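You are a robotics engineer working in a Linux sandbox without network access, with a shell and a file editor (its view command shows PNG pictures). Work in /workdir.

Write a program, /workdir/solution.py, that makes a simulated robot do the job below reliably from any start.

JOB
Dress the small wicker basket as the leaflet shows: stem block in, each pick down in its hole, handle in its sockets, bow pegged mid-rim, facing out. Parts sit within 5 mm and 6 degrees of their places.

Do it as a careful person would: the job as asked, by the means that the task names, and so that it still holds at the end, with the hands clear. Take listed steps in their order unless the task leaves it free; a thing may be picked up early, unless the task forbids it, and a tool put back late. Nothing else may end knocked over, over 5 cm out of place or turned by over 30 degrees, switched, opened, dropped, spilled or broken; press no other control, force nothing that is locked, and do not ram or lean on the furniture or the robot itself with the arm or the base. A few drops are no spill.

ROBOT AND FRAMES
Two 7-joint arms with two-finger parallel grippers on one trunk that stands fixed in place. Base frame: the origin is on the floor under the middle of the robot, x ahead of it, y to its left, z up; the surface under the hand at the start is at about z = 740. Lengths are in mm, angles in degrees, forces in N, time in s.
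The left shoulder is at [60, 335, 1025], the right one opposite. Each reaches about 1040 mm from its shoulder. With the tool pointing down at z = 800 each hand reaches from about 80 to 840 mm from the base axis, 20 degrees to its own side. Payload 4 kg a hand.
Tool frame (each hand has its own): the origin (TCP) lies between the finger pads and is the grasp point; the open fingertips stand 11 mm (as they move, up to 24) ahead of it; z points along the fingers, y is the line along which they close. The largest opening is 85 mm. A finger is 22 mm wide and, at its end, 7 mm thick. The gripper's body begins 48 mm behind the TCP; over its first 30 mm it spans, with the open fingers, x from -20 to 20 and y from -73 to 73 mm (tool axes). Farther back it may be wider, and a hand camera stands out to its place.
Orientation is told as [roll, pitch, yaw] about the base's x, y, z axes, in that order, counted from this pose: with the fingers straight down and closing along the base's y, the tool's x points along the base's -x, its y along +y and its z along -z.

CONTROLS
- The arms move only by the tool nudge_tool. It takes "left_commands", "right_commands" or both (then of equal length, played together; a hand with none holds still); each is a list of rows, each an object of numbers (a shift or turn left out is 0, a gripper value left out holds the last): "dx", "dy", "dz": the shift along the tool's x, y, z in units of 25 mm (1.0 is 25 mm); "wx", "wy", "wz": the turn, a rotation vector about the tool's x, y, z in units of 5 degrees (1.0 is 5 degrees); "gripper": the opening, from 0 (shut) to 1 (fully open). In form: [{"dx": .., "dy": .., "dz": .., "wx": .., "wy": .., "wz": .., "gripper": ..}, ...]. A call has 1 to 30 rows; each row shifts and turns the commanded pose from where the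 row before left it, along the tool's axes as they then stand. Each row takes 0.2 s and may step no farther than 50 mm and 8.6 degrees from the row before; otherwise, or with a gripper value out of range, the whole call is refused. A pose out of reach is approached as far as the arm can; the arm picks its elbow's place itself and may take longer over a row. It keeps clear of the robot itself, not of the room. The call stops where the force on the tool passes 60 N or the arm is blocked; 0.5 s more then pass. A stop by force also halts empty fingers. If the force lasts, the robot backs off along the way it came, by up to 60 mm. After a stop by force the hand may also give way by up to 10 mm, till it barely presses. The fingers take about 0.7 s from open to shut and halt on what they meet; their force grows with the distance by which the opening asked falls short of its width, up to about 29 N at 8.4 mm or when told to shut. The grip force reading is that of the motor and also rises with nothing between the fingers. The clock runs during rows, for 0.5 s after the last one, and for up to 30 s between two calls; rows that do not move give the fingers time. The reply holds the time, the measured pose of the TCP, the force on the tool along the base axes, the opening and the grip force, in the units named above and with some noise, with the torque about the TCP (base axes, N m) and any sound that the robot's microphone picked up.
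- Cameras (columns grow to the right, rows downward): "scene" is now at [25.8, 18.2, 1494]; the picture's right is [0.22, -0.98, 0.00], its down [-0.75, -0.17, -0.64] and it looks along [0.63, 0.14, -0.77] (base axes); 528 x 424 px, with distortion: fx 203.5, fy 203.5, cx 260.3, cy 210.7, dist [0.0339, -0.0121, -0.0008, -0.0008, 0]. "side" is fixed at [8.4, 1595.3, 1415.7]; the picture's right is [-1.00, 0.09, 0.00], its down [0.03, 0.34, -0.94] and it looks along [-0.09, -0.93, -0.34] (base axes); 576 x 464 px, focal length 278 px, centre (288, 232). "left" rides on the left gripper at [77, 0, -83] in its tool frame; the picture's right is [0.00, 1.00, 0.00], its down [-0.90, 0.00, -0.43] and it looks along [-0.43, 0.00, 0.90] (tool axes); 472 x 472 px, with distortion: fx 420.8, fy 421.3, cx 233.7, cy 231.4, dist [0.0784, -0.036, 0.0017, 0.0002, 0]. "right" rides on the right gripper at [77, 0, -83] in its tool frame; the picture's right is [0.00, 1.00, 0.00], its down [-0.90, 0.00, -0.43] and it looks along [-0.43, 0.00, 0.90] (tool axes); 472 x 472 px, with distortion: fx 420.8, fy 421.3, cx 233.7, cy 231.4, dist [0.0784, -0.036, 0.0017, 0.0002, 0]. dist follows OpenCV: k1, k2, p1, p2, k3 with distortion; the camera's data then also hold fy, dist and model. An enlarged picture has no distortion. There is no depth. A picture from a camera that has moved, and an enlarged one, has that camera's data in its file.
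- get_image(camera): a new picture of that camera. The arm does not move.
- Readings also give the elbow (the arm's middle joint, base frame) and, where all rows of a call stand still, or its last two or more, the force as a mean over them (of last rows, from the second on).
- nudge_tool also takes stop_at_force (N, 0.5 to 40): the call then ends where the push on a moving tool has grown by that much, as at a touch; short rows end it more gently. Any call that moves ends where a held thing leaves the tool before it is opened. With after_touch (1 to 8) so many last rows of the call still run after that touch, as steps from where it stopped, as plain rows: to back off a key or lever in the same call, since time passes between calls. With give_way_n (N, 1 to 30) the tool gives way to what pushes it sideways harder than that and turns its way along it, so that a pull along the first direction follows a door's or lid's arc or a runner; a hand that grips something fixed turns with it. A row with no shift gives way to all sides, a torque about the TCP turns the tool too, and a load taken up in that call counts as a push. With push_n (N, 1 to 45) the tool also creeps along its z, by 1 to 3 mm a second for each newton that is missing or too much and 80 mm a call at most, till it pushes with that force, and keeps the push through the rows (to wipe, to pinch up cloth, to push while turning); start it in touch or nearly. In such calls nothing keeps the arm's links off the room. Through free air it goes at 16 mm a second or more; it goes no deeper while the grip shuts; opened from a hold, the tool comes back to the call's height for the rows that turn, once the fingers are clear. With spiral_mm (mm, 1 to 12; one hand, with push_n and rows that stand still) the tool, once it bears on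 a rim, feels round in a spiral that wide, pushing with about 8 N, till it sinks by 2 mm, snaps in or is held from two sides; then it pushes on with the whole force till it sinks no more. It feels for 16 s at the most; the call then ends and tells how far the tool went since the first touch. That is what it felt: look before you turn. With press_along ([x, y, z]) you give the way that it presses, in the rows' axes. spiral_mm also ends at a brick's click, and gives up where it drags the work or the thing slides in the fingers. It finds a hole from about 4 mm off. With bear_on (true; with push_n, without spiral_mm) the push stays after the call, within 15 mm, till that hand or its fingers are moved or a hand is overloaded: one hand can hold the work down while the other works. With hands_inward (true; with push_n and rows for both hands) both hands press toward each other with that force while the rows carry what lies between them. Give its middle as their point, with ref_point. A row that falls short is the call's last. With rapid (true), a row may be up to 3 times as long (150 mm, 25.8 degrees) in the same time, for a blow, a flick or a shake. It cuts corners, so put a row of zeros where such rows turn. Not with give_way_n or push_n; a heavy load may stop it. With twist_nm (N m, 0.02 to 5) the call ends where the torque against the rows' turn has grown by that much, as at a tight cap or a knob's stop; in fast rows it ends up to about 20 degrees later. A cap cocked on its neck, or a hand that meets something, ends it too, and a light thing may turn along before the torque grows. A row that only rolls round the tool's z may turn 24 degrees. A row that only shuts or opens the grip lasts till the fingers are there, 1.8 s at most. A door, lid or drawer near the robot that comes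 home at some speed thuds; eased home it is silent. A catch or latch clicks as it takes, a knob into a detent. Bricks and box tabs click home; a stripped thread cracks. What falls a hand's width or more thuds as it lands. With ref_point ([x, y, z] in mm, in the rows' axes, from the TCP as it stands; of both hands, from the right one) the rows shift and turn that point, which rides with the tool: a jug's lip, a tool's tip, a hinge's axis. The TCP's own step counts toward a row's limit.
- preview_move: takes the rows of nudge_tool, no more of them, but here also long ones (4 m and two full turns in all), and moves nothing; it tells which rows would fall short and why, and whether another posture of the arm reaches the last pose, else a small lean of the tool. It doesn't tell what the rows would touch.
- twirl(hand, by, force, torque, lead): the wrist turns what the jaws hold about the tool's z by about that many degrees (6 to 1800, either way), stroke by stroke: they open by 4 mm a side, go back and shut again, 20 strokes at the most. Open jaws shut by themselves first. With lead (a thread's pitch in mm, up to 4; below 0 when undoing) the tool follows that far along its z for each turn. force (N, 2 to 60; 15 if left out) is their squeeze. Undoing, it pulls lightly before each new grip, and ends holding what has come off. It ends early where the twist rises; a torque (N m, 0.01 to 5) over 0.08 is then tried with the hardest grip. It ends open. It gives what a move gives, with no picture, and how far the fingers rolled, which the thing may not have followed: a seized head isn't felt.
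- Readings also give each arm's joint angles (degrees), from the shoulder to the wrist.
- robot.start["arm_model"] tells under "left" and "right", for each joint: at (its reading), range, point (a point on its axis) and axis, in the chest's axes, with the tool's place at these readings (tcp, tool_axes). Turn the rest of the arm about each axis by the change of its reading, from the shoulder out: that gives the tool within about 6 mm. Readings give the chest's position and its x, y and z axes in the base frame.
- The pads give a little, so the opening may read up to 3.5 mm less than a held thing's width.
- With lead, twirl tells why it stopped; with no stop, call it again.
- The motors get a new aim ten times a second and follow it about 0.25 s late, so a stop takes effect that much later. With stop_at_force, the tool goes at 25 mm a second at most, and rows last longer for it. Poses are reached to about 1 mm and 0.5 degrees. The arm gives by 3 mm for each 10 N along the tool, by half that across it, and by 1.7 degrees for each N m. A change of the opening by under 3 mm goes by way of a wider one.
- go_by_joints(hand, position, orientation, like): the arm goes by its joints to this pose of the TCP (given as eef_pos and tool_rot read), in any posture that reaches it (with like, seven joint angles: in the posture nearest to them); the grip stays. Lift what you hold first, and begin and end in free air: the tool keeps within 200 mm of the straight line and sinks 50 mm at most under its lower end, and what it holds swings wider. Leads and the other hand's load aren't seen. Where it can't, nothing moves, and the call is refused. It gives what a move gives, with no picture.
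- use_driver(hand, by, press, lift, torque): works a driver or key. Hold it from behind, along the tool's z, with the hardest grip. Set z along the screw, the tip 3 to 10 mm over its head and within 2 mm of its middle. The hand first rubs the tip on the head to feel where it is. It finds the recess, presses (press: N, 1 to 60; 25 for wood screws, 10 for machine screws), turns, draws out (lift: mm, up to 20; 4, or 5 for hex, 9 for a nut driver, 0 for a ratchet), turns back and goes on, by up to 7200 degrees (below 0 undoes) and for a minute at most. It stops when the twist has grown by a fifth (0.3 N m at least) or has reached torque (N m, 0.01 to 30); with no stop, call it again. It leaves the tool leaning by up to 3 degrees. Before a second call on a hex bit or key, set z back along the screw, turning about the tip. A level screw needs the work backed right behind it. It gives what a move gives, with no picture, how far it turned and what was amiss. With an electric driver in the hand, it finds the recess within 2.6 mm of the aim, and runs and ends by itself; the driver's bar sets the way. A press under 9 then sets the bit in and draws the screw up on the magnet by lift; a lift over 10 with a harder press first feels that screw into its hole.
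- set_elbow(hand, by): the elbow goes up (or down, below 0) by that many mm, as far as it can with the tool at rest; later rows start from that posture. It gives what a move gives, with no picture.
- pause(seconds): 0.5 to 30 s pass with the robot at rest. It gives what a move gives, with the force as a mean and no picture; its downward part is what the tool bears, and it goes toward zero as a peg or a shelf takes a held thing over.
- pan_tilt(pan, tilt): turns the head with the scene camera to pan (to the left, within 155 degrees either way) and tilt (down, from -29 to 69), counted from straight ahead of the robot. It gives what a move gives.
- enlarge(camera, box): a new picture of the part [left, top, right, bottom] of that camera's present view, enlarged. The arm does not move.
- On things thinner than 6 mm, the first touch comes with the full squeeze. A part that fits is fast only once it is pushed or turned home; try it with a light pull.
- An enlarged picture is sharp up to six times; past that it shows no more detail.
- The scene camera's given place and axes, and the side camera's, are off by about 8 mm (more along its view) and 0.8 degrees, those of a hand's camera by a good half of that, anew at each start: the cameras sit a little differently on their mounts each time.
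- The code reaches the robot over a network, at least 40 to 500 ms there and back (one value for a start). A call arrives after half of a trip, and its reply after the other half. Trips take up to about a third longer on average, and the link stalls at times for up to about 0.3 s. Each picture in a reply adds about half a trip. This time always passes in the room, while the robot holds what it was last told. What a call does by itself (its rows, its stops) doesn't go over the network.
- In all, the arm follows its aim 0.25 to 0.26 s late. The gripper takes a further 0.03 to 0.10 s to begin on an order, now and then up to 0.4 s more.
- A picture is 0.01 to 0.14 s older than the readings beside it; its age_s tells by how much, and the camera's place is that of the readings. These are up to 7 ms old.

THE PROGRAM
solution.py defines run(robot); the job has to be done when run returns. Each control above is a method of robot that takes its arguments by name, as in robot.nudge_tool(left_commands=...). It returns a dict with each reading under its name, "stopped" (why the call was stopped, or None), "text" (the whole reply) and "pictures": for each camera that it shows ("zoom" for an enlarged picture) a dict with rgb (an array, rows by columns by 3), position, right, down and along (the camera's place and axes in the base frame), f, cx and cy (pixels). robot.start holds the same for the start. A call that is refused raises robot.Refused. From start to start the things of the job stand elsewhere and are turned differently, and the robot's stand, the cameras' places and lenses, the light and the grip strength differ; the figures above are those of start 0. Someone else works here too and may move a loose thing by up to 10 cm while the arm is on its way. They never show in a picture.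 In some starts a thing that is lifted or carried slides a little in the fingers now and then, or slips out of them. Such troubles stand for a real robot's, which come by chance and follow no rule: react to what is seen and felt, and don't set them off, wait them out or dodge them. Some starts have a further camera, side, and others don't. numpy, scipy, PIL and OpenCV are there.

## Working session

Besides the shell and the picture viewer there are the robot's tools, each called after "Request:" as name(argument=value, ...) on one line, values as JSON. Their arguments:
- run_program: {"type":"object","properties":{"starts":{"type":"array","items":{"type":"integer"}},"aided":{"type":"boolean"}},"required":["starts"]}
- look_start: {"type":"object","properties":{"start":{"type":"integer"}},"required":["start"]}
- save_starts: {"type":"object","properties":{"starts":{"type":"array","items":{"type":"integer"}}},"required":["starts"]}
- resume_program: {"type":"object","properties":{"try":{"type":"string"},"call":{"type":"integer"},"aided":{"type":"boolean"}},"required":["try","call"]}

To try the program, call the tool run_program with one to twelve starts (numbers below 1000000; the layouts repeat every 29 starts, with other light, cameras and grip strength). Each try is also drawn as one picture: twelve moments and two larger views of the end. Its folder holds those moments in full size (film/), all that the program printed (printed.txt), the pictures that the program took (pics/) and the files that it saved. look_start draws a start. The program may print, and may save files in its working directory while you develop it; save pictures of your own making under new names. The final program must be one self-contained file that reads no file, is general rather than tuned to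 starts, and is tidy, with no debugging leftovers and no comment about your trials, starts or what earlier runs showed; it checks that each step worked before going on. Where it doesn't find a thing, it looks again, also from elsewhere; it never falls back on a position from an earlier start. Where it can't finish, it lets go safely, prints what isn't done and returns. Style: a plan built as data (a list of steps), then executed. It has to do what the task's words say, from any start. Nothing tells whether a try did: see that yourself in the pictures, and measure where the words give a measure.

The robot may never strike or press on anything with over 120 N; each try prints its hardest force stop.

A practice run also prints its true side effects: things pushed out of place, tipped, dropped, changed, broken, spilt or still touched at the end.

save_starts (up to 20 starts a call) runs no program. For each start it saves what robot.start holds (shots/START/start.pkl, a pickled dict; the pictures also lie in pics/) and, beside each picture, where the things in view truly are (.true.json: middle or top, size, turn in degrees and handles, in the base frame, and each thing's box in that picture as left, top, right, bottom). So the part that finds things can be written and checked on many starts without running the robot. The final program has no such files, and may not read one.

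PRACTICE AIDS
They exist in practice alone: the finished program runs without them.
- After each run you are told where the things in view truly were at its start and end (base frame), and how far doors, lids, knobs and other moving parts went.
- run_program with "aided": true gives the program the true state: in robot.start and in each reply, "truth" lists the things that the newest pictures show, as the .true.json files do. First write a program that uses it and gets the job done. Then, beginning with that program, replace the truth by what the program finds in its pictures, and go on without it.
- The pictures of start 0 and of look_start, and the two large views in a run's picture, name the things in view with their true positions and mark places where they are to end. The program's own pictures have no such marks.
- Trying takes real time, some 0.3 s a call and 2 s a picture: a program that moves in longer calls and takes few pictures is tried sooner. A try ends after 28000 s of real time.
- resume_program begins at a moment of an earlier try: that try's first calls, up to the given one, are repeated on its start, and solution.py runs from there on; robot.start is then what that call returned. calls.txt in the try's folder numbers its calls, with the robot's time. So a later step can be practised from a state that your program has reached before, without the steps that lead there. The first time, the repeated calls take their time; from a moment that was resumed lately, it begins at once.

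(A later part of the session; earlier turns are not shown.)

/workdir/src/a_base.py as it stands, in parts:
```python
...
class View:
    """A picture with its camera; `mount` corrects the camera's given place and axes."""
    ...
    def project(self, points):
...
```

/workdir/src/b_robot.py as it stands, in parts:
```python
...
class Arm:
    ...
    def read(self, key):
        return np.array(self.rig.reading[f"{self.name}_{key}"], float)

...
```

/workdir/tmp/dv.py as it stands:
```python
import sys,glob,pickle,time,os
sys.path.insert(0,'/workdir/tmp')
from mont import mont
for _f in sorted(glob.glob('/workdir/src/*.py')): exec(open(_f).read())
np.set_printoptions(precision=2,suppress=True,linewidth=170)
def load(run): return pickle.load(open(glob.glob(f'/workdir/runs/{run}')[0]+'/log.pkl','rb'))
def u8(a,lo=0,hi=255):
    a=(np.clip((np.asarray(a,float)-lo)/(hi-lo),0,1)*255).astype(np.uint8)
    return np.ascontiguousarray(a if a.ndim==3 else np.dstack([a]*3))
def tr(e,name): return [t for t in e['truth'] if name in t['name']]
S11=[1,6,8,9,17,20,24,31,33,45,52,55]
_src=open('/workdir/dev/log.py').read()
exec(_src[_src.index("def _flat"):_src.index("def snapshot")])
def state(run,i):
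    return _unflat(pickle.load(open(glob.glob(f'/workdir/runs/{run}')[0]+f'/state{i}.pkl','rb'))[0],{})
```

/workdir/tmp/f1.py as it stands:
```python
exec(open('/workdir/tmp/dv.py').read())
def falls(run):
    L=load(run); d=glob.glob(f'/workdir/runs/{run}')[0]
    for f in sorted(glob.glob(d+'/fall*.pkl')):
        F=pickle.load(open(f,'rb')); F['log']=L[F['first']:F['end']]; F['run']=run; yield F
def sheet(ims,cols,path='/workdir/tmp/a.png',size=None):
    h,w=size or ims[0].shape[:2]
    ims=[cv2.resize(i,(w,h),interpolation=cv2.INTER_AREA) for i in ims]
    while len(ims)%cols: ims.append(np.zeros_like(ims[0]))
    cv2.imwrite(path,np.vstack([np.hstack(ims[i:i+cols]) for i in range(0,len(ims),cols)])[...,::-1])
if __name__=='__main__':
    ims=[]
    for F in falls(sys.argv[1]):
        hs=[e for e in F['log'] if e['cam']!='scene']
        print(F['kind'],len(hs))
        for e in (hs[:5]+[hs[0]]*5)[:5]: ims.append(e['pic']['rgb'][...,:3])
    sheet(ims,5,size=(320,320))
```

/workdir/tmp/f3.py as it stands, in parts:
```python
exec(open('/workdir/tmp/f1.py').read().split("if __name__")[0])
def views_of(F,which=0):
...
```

```bash
cd /workdir; for d in runs/033*; do echo "## $d"; grep -E "==|DROP|TROUBLE|SLIP|FALLEN|CRASH|STOP|END|take|hold \[|Error" $d/out.txt | grep -v "on purpose" | sed -n '/pick in/,$p' | sed -e 's/ call .*//' -e 's/\.00//g' -e 's/array//g' | cut -c1-150; done
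```

```text
## runs/033_start30
 192 == 8 willow pick in hole 3
 199 take willow left az -10 tilt 15 at 180 drop 0 base block
 212 DROP 32 26 36
 280 FALLEN willow from [673.8 124.1 826.8] [([677.0, 146.0, 804.0], 84, -1.0)] est (([687.1, 145.7, 799.6]), 82) pics 34
 297 take willow left az 15 tilt 60 at 180 drop 0 base block
 312 TROUBLE the fingers did not get the willow
 377 FALLEN willow from [691.2  44.3 785.3] [([677.0, 147.0, 804.0], 84, -1.0)] est (([686.7, 142.8, 800.6]), 76) pics 46
 377 TROUBLE no way to take the willow and set it down
 377 TROUBLE given up
 377 TROUBLE given up
 377 == 9 letting go
 377 == 10 willow pick in hole 4
 409 take willow left az -60 tilt 25 at 180 drop 0 base block
 424 DROP 9 24 34
 490 FALLEN willow from [636.3 -58.5 868.3] [([677.0, 147.0, 804.0], 84, -1.0)] est (([678.2, -97.8, 752.5]), 85) pics 58
 509 take willow right az 225 tilt 60 at 85 drop 0 base block
 534 TROUBLE the willow cannot be shown to the head camera
 536 TROUBLE the willow cannot be shown to the head camera
 538 TROUBLE the willow cannot be shown to the head camera
 538 TROUBLE the willow cannot be shown to the head camera
 538 == 11 letting go
 554 SLIP None 0.20 [525.2  73.9 817.9] [437.8 113.  791.8]
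 554 TROUBLE the willow left the fingers
 555 == 12 willow pick in hole 2
 568 take willow left az -40 tilt 15 at 180 drop 0 base block
 581 DROP 27 27 37
 653 FALLEN willow from [672.1 168.7 867.8] [([690.0, 143.0, 795.0], 73, 15.0)] est (([686.7, 136.2, 793.4]), 73) pics 71
 653 TROUBLE no way to take the willow and set it down
 653 TROUBLE given up
 653 TROUBLE given up
 653 TROUBLE given up
 653 == 13 letting go
 653 == 14 willow pick in hole 5
 683 take willow left az -50 tilt 30 at 180 drop 0 base block
 699 DROP 32 27 37
 766 FALLEN willow from [675.9  43.3 833.3] [([690.0, 143.0, 795.0], 73, 15.0)] est (([686.5, 138.8, 793.3]), 83) pics 83
 766 TROUBLE no way to take the willow and set it down
 766 TROUBLE given up
 766 TROUBLE given up
 766 TROUBLE given up
 766 == 15 letting go
 766 == 16 eucalyptus pick in hole 1
 800 take eucalyptus left az -40 tilt 10 at 149 drop 0 base block
 814 DROP 22 21 31
 881 FALLEN eucalyptus from [675.4 210.3 860.4] [([721.0, 316.0, 751.0], 84, 11.0)] est (([721.8, 317.1, 748.4]), 85) pics 95
 881 take eucalyptus left az 0 tilt 90 at 85 drop 0 base None
 921 TROUBLE the left hand has no room to turn
 997 FALLEN eucalyptus from [552.6 -30.3 747.6] [([486.0, 38.0, 779.0], 112, -124.0)] est (([486.2,  38.3, 776.9]), 113) pics 106
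1022 take eucalyptus right az 180 tilt 50 at 65 drop 0 base block
1112 TROUBLE the held eucalyptus cannot be measured
1172 TROUBLE the held eucalyptus cannot be measured
1231 TROUBLE the held eucalyptus cannot be measured
1231 == 17 letting go
1241 == 18 eucalyptus pick in hole 6
1254 take eucalyptus left az -30 tilt 20 at 149 drop 0 base block
1268 DROP 6 22 32
1352 FALLEN eucalyptus from [ 560.8 -102.5  868. ] [([777.0, -57.0, 752.0], 84, -117.0)] est (([588.3,   7.7, 752.7]), 82) pics 146
1374 take eucalyptus right az -15 tilt 50 at 149 drop 0 base block
1414 hold [[ 10.1 -11.9  19.1]] 2.57
1428 hold [[-9.1 12.5 -7.8]] 0.47
1442 TROUBLE the eucalyptus missed its hole
1464 hold [[ 5.9  4.5 -6. ]] 1.49
1480 hold [[-0.1  4.3 -1.4]] 0.05
1500 == 19 cotton pick in hole 8
1511 take cotton left az -90 tilt 10 at 132 drop 0 base block
1525 DROP 25 26 36
1593 FALLEN cotton from [638.1 187.1 867.9] [([638.0, 327.0, 796.0], 135, 140.0)] est False pics 171
1593 TROUBLE the cotton is not to be seen
1593 TROUBLE given up
1593 TROUBLE given up
1593 TROUBLE given up
1593 == 20 letting go
1593 == 21 cotton pick in hole 11
1610 take cotton left az -50 tilt 10 at 132 drop 0 base block
1624 DROP 37 32 42
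1689 FALLEN cotton from [639.2  61.4 832.6] [([621.0, 48.0, 791.0], 74, -154.0)] est (([627.1,  49.6, 793.8]), 66) pics 183
1689 TROUBLE no way to take the cotton and set it down
1689 TROUBLE given up
1689 TROUBLE given up
1689 TROUBLE given up
1689 == 22 letting go
1689 == 23 berry pick in hole 7
1726 take berry left az -90 tilt 10 at 138 drop 0 base block
1740 DROP 7 28 38
1805 FALLEN berry from [492.2 386.2 869.1] [([529.0, 327.0, 791.0], 116, -88.0)] est (([554.5, 234.6, 760.1]), 80) pics 195
1818 take berry left az 15 tilt 50 at 85 drop 0 base block
1836 TROUBLE the fingers did not get the berry
1892 FALLEN berry from [560.6 158.6 746.4] [([474.0, 282.0, 750.0], 84, -85.0)] est (([473.8, 283. , 749.9]), 84) pics 207
1902 take berry left az 30 tilt 70 at 95 drop 9 base block
1918 TROUBLE the fingers did not get the berry
1975 FALLEN berry from [397.  275.2 742.5] [([474.0, 282.0, 750.0], 84, -85.0)] est (([476.8, 283.2, 749.9]), 85) pics 219
1986 take berry left az 30 tilt 70 at 95 drop 9 base block
2001 TROUBLE the fingers did not get the berry
2067 FALLEN berry from [399.9 276.1 743. ] [([474.0, 282.0, 750.0], 84, -85.0)] est (([476.4, 283. , 750.3]), 85) pics 231
2081 take berry left az 30 tilt 70 at 95 drop 9 base block
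2103 TROUBLE the fingers did not get the berry
2103 == 24 letting go
2103 == 25 berry pick in hole 12
2112 take berry left az -60 tilt 20 at 138 drop 0 base block
2126 DROP 35 26 36
2187 FALLEN berry from [639.4  21.8 805.5] [([474.0, 282.0, 750.0], 84, -85.0)] est (([644.5,  10.6, 866.4]), 11) pics 244
2206 take berry right az 30 tilt 30 at 138 drop 0 base block
2234 TROUBLE the fingers did not get the berry
2292 FALLEN berry from [634.3  21.  790.2] [([474.0, 282.0, 750.0], 84, -85.0)] est (([613. ,  54.3, 818.6]), 35) pics 256
2314 take berry right az -30 tilt 20 at 138 drop 0 base block
2332 TROUBLE the fingers did not get the berry
2412 FALLEN berry from [622.4  97.6 755. ] [([474.0, 282.0, 750.0], 84, -85.0)] est (([613.1,  45.4, 811.5]), 26) pics 268
2434 take berry right az -15 tilt 30 at 138 drop 0 base block
2452 TROUBLE the fingers did not get the berry
2525 FALLEN berry from [617.5  78.8 741.7] [([474.0, 282.0, 750.0], 84, -85.0)] est (([612.8,  21.1, 814.6]), 9) pics 280
2545 take berry right az 75 tilt 20 at 138 drop 0 base block
2592 hold [[-17.6 -46.6  32. ]] 3.85
2606 hold [[  8.6  -8.3 -13.4]] 0.83
2606 TROUBLE the held berry cannot be measured
2606 == 26 letting go
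2616 == 27 star pick in hole 10
2626 take star left az 0 tilt 10 at 151 drop 0 base block
2641 DROP 30 29 39
2705 FALLEN star from [641.2 103.2 860.9] [([643.0, 6.0, 826.0], 56, -109.0)] est (([634.6, -20.1, 809.3]), 32) pics 302
2705 TROUBLE no way to take the star and set it down
2705 TROUBLE given up
2705 TROUBLE given up
2705 TROUBLE given up
2705 == 28 letting go
2705 == 29 star pick in hole 9
2731 take star left az 0 tilt 10 at 151 drop 0 base block
2745 DROP 19 30 40
2805 FALLEN star from [604.4 245.4 866.9] [([608.0, 279.0, 812.0], 31, 87.0)] est (([608.9, 279.3, 812.5]), 30) pics 314
2805 take star left az 120 tilt 50 at 95 drop 3 base None
2922 FALLEN star from [564.3 -43.9 748. ] [([496.0, 1.0, 745.0], 91, -129.0)] est (([497.2,   1. , 744.9]), 89) pics 325
2943 take star right az 90 tilt 40 at 75 drop 6 base block
2966 TROUBLE the star cannot be shown to the head camera
2966 TROUBLE the star cannot be shown to the head camera
2966 TROUBLE the star cannot be shown to the head camera
2966 TROUBLE the star cannot be shown to the head camera
2966 == 30 letting go
2977 == 31 clearing the hands
2982 END [('berr', 119), ('boll', 134), ('star', 56), ('star', 91), ('boll', 64), ('berr', 84), ('leaf', 72), ('leaf', 84), ('leaf', 89), ('leaf', 75)
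## runs/033_start58
 142 == 8 willow pick in hole 3
 147 take willow left az -40 tilt 10 at 180 drop 0 base block
 158 DROP 23 26 36
 204 FALLEN willow from [638.3 143.3 867.5] [([633.0, 59.0, 827.0], 57, 161.0)] est (([635.7,  70.2, 821.3]), 58) pics 31
 219 take willow left az 15 tilt 60 at 85 drop 0 base block
 236 TROUBLE the willow cannot be shown to the head camera
 237 TROUBLE the willow cannot be shown to the head camera
 237 TROUBLE the willow cannot be shown to the head camera
 237 TROUBLE the willow cannot be shown to the head camera
 237 == 9 letting go
 250 == 10 willow pick in hole 4
 256 take willow left az -60 tilt 20 at 180 drop 0 base block
 267 DROP 39 30 40
 296 FALLEN willow from [643.7 110.  805.1] [([643.0, 111.0, 860.0], 2, -101.0)] est (([642.8, 114. , 858.5]), 0) pics 44
 322 == 11 willow pick in hole 2
 327 take willow left az -70 tilt 10 at 180 drop 0 base block
 339 DROP 6 24 34
 386 FALLEN willow from [576.5 366.7 867.2] [([686.0, 387.0, 754.0], 84, -22.0)] est (([686.7, 384.4, 753.5]), 83) pics 56
 402 take willow left az 0 tilt 50 at 75 drop 0 base block
 420 TROUBLE the willow cannot be shown to the head camera
 420 TROUBLE the willow cannot be shown to the head camera
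 420 TROUBLE the willow cannot be shown to the head camera
 420 TROUBLE the willow cannot be shown to the head camera
 420 == 12 letting go
 432 == 13 willow pick in hole 5
 437 take willow left az -70 tilt 20 at 180 drop 0 base block
 449 DROP 81 79 89
 519 FALLEN willow from [644.6  68.8 854.2] [([451.0, 130.0, 766.0], 96, -168.0)] est (([451.2, 127.5, 762.5]), 97) pics 69
 532 take willow left az 15 tilt 60 at 85 drop 0 base block
 548 TROUBLE the willow cannot be shown to the head camera
 548 TROUBLE the willow cannot be shown to the head camera
 548 TROUBLE the willow cannot be shown to the head camera
 548 TROUBLE the willow cannot be shown to the head camera
 548 == 14 letting go
 558 == 15 eucalyptus pick in hole 1
 563 take eucalyptus left az -90 tilt 10 at 149 drop 0 base block
 576 DROP 17 24 34
 626 FALLEN eucalyptus from [597.  277.3 867.2] [([532.0, 372.0, 788.0], 120, 117.0)] est (([533.3, 371. , 782.6]), 120) pics 82
 642 take eucalyptus left az 195 tilt 60 at 75 drop 18 base block
 655 TROUBLE the fingers did not get the eucalyptus
 706 FALLEN eucalyptus from [565.4 438.  825. ] [([532.0, 372.0, 788.0], 120, 117.0)] est (([531.5, 370.5, 782.7]), 119) pics 94
 720 take eucalyptus left az 180 tilt 60 at 75 drop 18 base block
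 740 TROUBLE the eucalyptus cannot be shown to the head camera
 740 TROUBLE the eucalyptus cannot be shown to the head camera
 740 TROUBLE the eucalyptus cannot be shown to the head camera
 740 == 16 letting go
 750 == 17 eucalyptus pick in hole 6
 757 take eucalyptus left az -50 tilt 15 at 149 drop 0 base block
 768 DROP 9 22 32
 822 FALLEN eucalyptus from [541.9 -35.8 868. ] [([639.0, -56.0, 752.0], 84, -141.0)] est (([639. , -57. , 752.5]), 85) pics 107
 841 take eucalyptus right az 0 tilt 60 at 149 drop 0 base block
 873 hold [[-0.2 -9.6 11.9]] 4.94
 885 hold [[-0.7 16.3 -2.1]] 2.86
 896 hold [[ 1.5 -6.4 -6.4]] 0.61
 934 == 18 cotton pick in hole 8
 943 take cotton left az 260 tilt 10 at 132 drop 0 base block
 955 DROP 32 28 38
1004 FALLEN cotton from [604.  216.3 840.9] [([637.0, 233.0, 828.0], 56, -85.0)] est (([635.2, 234.6, 832.7]), 60) pics 129
1019 take cotton left az 180 tilt 50 at 75 drop 0 base block
1035 TROUBLE the cotton cannot be shown to the head camera
1035 TROUBLE the cotton cannot be shown to the head camera
1035 TROUBLE the cotton cannot be shown to the head camera
1035 TROUBLE the cotton cannot be shown to the head camera
1035 == 19 letting go
1046 == 20 cotton pick in hole 11
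1050 take cotton left az 10 tilt 10 at 132 drop 0 base block
1061 DROP 33 32 42
1108 FALLEN cotton from [608.5  91.6 862. ] [([590.0, 121.0, 802.0], 56, -160.0)] est (([437.4, 149.6, 750.9]), 83) pics 142
1118 take cotton left az -45 tilt 60 at 95 drop 0 base block
1160 TROUBLE the fingers did not get the cotton
1217 FALLEN cotton from [367.5 125.5 741.5] [([590.0, 121.0, 802.0], 56, -160.0)] est (([437.5, 149.6, 750.7]), 83) pics 154
1228 take cotton left az -45 tilt 60 at 95 drop 0 base block
1265 TROUBLE the fingers did not get the cotton
1321 FALLEN cotton from [367.6 125.3 741.6] [([590.0, 121.0, 802.0], 56, -160.0)] est (([436.6, 148.9, 750.7]), 83) pics 166
1332 take cotton left az -45 tilt 60 at 95 drop 0 base block
1370 TROUBLE the fingers did not get the cotton
1424 FALLEN cotton from [366.6 124.8 741.6] [([590.0, 121.0, 802.0], 56, -160.0)] est (([436.3, 148.6, 750.9]), 83) pics 178
1437 take cotton left az -45 tilt 60 at 95 drop 0 base block
1471 TROUBLE the fingers did not get the cotton
1471 == 21 letting go
1471 == 22 berry pick in hole 7
1485 take berry left az 260 tilt 10 at 138 drop 0 base block
1497 DROP 10 30 40
1551 FALLEN berry from [465.8 409.5 866.5] [([398.0, 332.0, 749.0], 83, -68.0)] est (([398.6, 331.6, 749. ]), 84) pics 191
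1561 take berry left az 30 tilt 70 at 95 drop 3 base block
1584 TROUBLE the berry cannot be shown to the head camera
1584 TROUBLE the berry cannot be shown to the head camera
1584 TROUBLE the berry cannot be shown to the head camera
1584 TROUBLE the berry cannot be shown to the head camera
1584 == 23 letting go
1593 == 24 berry pick in hole 12
1600 take berry left az 0 tilt 10 at 138 drop 0 base block
1611 DROP 10 26 36
1674 FALLEN berry from [528.1 -85.7 867.8] [([467.0, 142.0, 765.0], 78, -68.0)] est (([553.8,  23.9, 769.3]), 71) pics 204
1696 take berry right az -15 tilt 20 at 138 drop 0 base block
1740 TROUBLE the held berry cannot be measured
1764 TROUBLE the held berry cannot be measured
1787 TROUBLE the held berry cannot be measured
1811 TROUBLE the held berry cannot be measured
1811 == 25 letting go
1819 == 26 star pick in hole 10
1829 take star left az 0 tilt 10 at 151 drop 0 base block
1839 DROP 12 30 40
1898 FALLEN star from [480.2  -0.1 867.9] [([571.0, -6.0, 778.0], 113, 62.0)] est (([571.9,  -6.6, 778.2]), 114) pics 253
1898 take star right az 180 tilt 80 at 15 drop 0 base None
1996 FALLEN star from [513.   64.8 748. ] [([455.0, 122.0, 764.0], 99, -134.0)] est (([455.4, 122.2, 761.7]), 98) pics 264
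2012 take star left az 120 tilt 60 at 105 drop 0 base block
2022 TROUBLE the fingers did not get the star
2072 FALLEN star from [512.6  63.3 773.9] [([445.0, 110.0, 762.0], 99, -137.0)] est (([444.7, 110.5, 760.1]), 98) pics 276
2088 take star left az 120 tilt 60 at 105 drop 0 base block
2099 TROUBLE the fingers did not get the star
2144 FALLEN star from [498.5  48.3 771.2] [([443.0, 107.0, 761.0], 99, -134.0)] est (([443.2, 106.4, 759. ]), 98) pics 288
2158 take star left az 270 tilt 60 at 95 drop 3 base block
2171 TROUBLE the fingers did not get the star
2171 TROUBLE given up
2171 == 27 letting go
2171 == 28 star pick in hole 9
2177 take star left az 0 tilt 10 at 151 drop 0 base block
2189 DROP 35 34 44
2241 FALLEN star from [605.1 176.2 860.3] [([640.0, 150.0, 802.0], 84, 179.0)] est (([443.4, 106.1, 760.1]), 98) pics 301
2258 take star right az 180 tilt 60 at 105 drop 0 base block
2270 TROUBLE the fingers did not get the star
2322 FALLEN star from [499.9  46.4 771.9] [([640.0, 150.0, 802.0], 84, 179.0)] est (([444. , 107.5, 758.7]), 98) pics 313
2343 take star right az 45 tilt 70 at 105 drop 0 base block
2354 TROUBLE the fingers did not get the star
2408 FALLEN star from [500.   47.3 769.9] [([640.0, 150.0, 802.0], 84, 179.0)] est (([444. , 107.6, 758.7]), 97) pics 325
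2425 take star left az 270 tilt 60 at 95 drop 3 base block
2437 TROUBLE the fingers did not get the star
2487 FALLEN star from [499.8  47.2 769.4] [([640.0, 150.0, 802.0], 84, 179.0)] est (([444. , 107.5, 758.7]), 97) pics 337
2506 take star left az 105 tilt 60 at 105 drop 0 base block
2517 TROUBLE the fingers did not get the star
2517 == 29 letting go
2517 == 30 clearing the hands
2520 END [('berr', 84), ('boll', 85), ('star', 98), ('star', 84), ('boll', 57), ('berr', 92), ('euca', 91), ('leaf', 84), ('leaf', 83), ('leaf', 2), (
```

```bash
cd /workdir && sed -n '/^1118 take/,/^1160/p;/^2012 take/,/^2022/p;/^2158 take/,/^2171 TR/p;/^ 642 take/,/^ 655/p;/^ 720 take/,/^ 740/p;/^1696 take/,/^1740/p;/^ 841 take/,/^ 934/p' runs/033_start58/out.txt | cut -c1-120; echo; sed -n '/^ 297 take/,/^ 312/p;/^1902 take/,/^1918/p;/^1022 take/,/^1112/p;/^ 881 take/,/^ 921/p' runs/033_start30/out.txt | cut -c1-120; grep -h -B4 "SLIP" runs/021*/out.txt | cut -c1-130
```

```text
 642 take eucalyptus left az 195.00 tilt 60.00 at 75.00 drop 18 base block
 653 gripped True 23.60 [-0.1  0.   1.2]
 655 TROUBLE the fingers did not get the eucalyptus
 720 take eucalyptus left az 180.00 tilt 60.00 at 75.00 drop 18 base block
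 734 gripped False 10.00 [-1.1  0.7  2.5]
 739 load 0.80
 740 TROUBLE the eucalyptus cannot be shown to the head camera
 841 take eucalyptus right az 0.00 tilt 60.00 at 149.00 drop 0 base block
 853 gripped False 34.30 [-0.7  0.5  0.4]
 858 load -0.70
 873 sightings 2
 873 hold [[-0.2 -9.6 11.9]] 4.94
 885 sightings 2
 885 hold [[-0.7 16.3 -2.1]] 2.86
 896 sightings 3
 896 hold [[ 1.5 -6.4 -6.4]] 0.61
 910 in [0.1 0.5 5.5]
 912 probe [ 26.  -22.8]
 917 by joints right [  83.4   52.5   54.4   90.7 -147.6  -24.6  -93.4]
 933 touch -6.79
 934 == 18 cotton pick in hole 8 call 613 pic 128
1118 take cotton left az -45.00 tilt 60.00 at 95.00 drop 0 base block
1120 route loosened
1120 route loosened
1120 route loosened
1120 by joints left [ 10.4  25.  -30.7  88.4  35.1  54.6 -56.4]
1157 gripped True 23.90 [0.1 0.3 1.5]
1160 TROUBLE the fingers did not get the cotton
1696 take berry right az -15.00 tilt 20.00 at 138.00 drop 0 base block
1707 gripped False 36.10 [ 0.8 -0.1 -0.1]
1712 load 0.10
1723 sightings 0
1732 sightings 0
1740 sightings 0
2012 take star left az 120.00 tilt 60.00 at 105.00 drop 0 base block
2020 gripped True 24.40 [-0.2 -0.2 -0.6]
2022 TROUBLE the fingers did not get the star
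2158 take star left az 270.00 tilt 60.00 at 95.00 drop 3 base block
2169 gripped True 24.50 [-0.6 -0.3  0.4]
2171 TROUBLE the fingers did not get the star

 297 take willow left az 15.00 tilt 60.00 at 180.00 drop 0 base block
 309 gripped True 62.50 [-0.7 -1.9  0.5]
 312 TROUBLE the fingers did not get the willow
 881 take eucalyptus left az 0.00 tilt 90.00 at 85.00 drop 0 base None
 890 by joints left [-39.3  25.6 -28.4 119.5 -88.   17.2 149.5]
 914 gripped False 9.80 [-0.3  0.2  0.1]
 920 load -0.10
 921 route loosened
1022 take eucalyptus right az 180.00 tilt 50.00 at 65.00 drop 0 base block
1037 gripped False 9.70 [-0.9  0.1  0. ]
1043 load 0.20
1069 sightings 0
1092 sightings 0
1112 sightings 0
1902 take berry left az 30.00 tilt 70.00 at 95.00 drop 9 base block
1915 gripped True 23.80 [0.1 1.2 1.6]
1918 TROUBLE the fingers did not get the berry
 522 plant 6 berry left az -60.00 tilt 10.00 drop 0
 527 hole 6 2 [-1.1 -0.4  0. ]
 537 gripped berry 27.70 28.8 [-0.6  0.4  1.2]
 551 STOP nudge_tool stopped in row 1 (left hand): the held thing left the tool; the commanded pose is now the measured one
 551 SLIP the berry left the fingers
--
 449 plant 7 cotton left az 0.00 tilt 10.00 drop 0
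 458 hole 7 6 [-0.1  0.2  0. ]
 469 gripped cotton 22.40 8.7 [0.4 0.6 0.1]
 470 STOP nudge_tool stopped in row 5 (left hand): the held thing left the tool; the commanded pose is now the measured one
 470 SLIP the cotton left the fingers
--
 582 plant 11 berry left az 0.00 tilt 10.00 drop 15
 588 hole 11 4 [-0.6  0.7  0. ]
 596 gripped berry 30.00 23.0 [0.7 1.9 1.2]
 603 STOP nudge_tool stopped in row 1 (left hand): the held thing left the tool; the commanded pose is now the measured one
 603 SLIP the berry left the fingers
--
 196 plant 3 willow right az 70.00 tilt 50.00 drop 0
 205 hole 3 10 [-0.6  0.3  0. ]
 214 gripped willow 38.60 20.9 [-0.9  0.8  0. ]
 227 STOP nudge_tool stopped in row 8 (right hand): the held thing left the tool; the commanded pose is now the measured one
 227 SLIP the willow left the fingers
```

```bash
cd /workdir && cat tmp/f3.py; cat > tmp/g1.py <<'E'
exec(open('/workdir/tmp/f1.py').read().split("if __name__")[0])
# g1.py run first... : crops round the truth of the given falls
run=sys.argv[1]; want=[int(a) for a in sys.argv[2:]]; ims=[]
for F in falls(run):
    if F['first'] in want:
        hs=[e for e in F['log'] if e['cam']!='scene'][-5:]
        for e in (hs[0],hs[1],hs[3]):
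            v=View(e['pic'],e['mount'][e['cam']][0]); c=v.project(F['truth'][0]['centre']).astype(int).clip(130,341)
            im=v.rgb[c[1]-130:c[1]+130,c[0]-130:c[0]+130].copy(); cv2.putText(im,str(F['first']),(3,14),0,0.5,(255,255,0)); ims.append(im)
sheet(ims,6,size=(310,310))
E
python tmp/g1.py 033_start30 34 71 171 183 207 302 106 314
```

```text
exec(open('/workdir/tmp/f1.py').read().split("if __name__")[0])
def views_of(F,which=0):
    hs=[]; n=0; last=None
    for e in F['log']:
        if e['cam']=='scene':
            if last!='scene': n+=1
        elif n==which: hs.append(View(e['pic'],e['mount'][e['cam']][0]))
        last=e['cam']
    return hs
def draw(v,kind,pose,crop=130):
    im=v.rgb.copy()
    if pose is None: return cv2.resize(im,(2*crop,2*crop))
    pts=placed(pose,np.vstack([ROD_MARKS[kind][0],HEAD_MARKS.get(kind,np.zeros((0,3)))])); px=v.project(pts)
    im=cv2.resize(im,None,fx=2,fy=2)
    for p in px: cv2.circle(im,tuple(int(x) for x in p*2+.5),1,(255,0,255),-1)
    c=np.clip(px.mean(0),crop,471-crop).astype(int)*2
    return im[c[1]-2*crop:c[1]+2*crop,c[0]-2*crop:c[0]+2*crop]
if __name__=='__main__':
  ims=[]
  for run in sys.argv[1:]:
    for F in falls(run):
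        known=[Thing(k,p,p) for k,p in F['things']]; obs=np.vstack([t.balls() for t in known]); kind=F['kind']
        for which in (0,1):
            V=views_of(F,which)
            if not V: continue
            t=time.time(); S=[Sight(v,kind,known) for v in V]
            sc,pose=find_pick(S,kind,placed(F['last'],UP*60),obs)
            T=F['truth'][0]
            print(run,kind,len(V),'score %.2f'%sc,None if pose is None else (placed(pose,UP*LENGTHS[kind]/2)-T['centre'],round(tilt_of(pose)),T['tilt'],round(heading(pose[:3,2])),T['yaw']),'%.1fs'%(time.time()-t))
            if which==0: ims+=[draw(v,kind,pose,100) for v in (V*3)[:3]]
  sheet(ims,6,size=(260,260))
```

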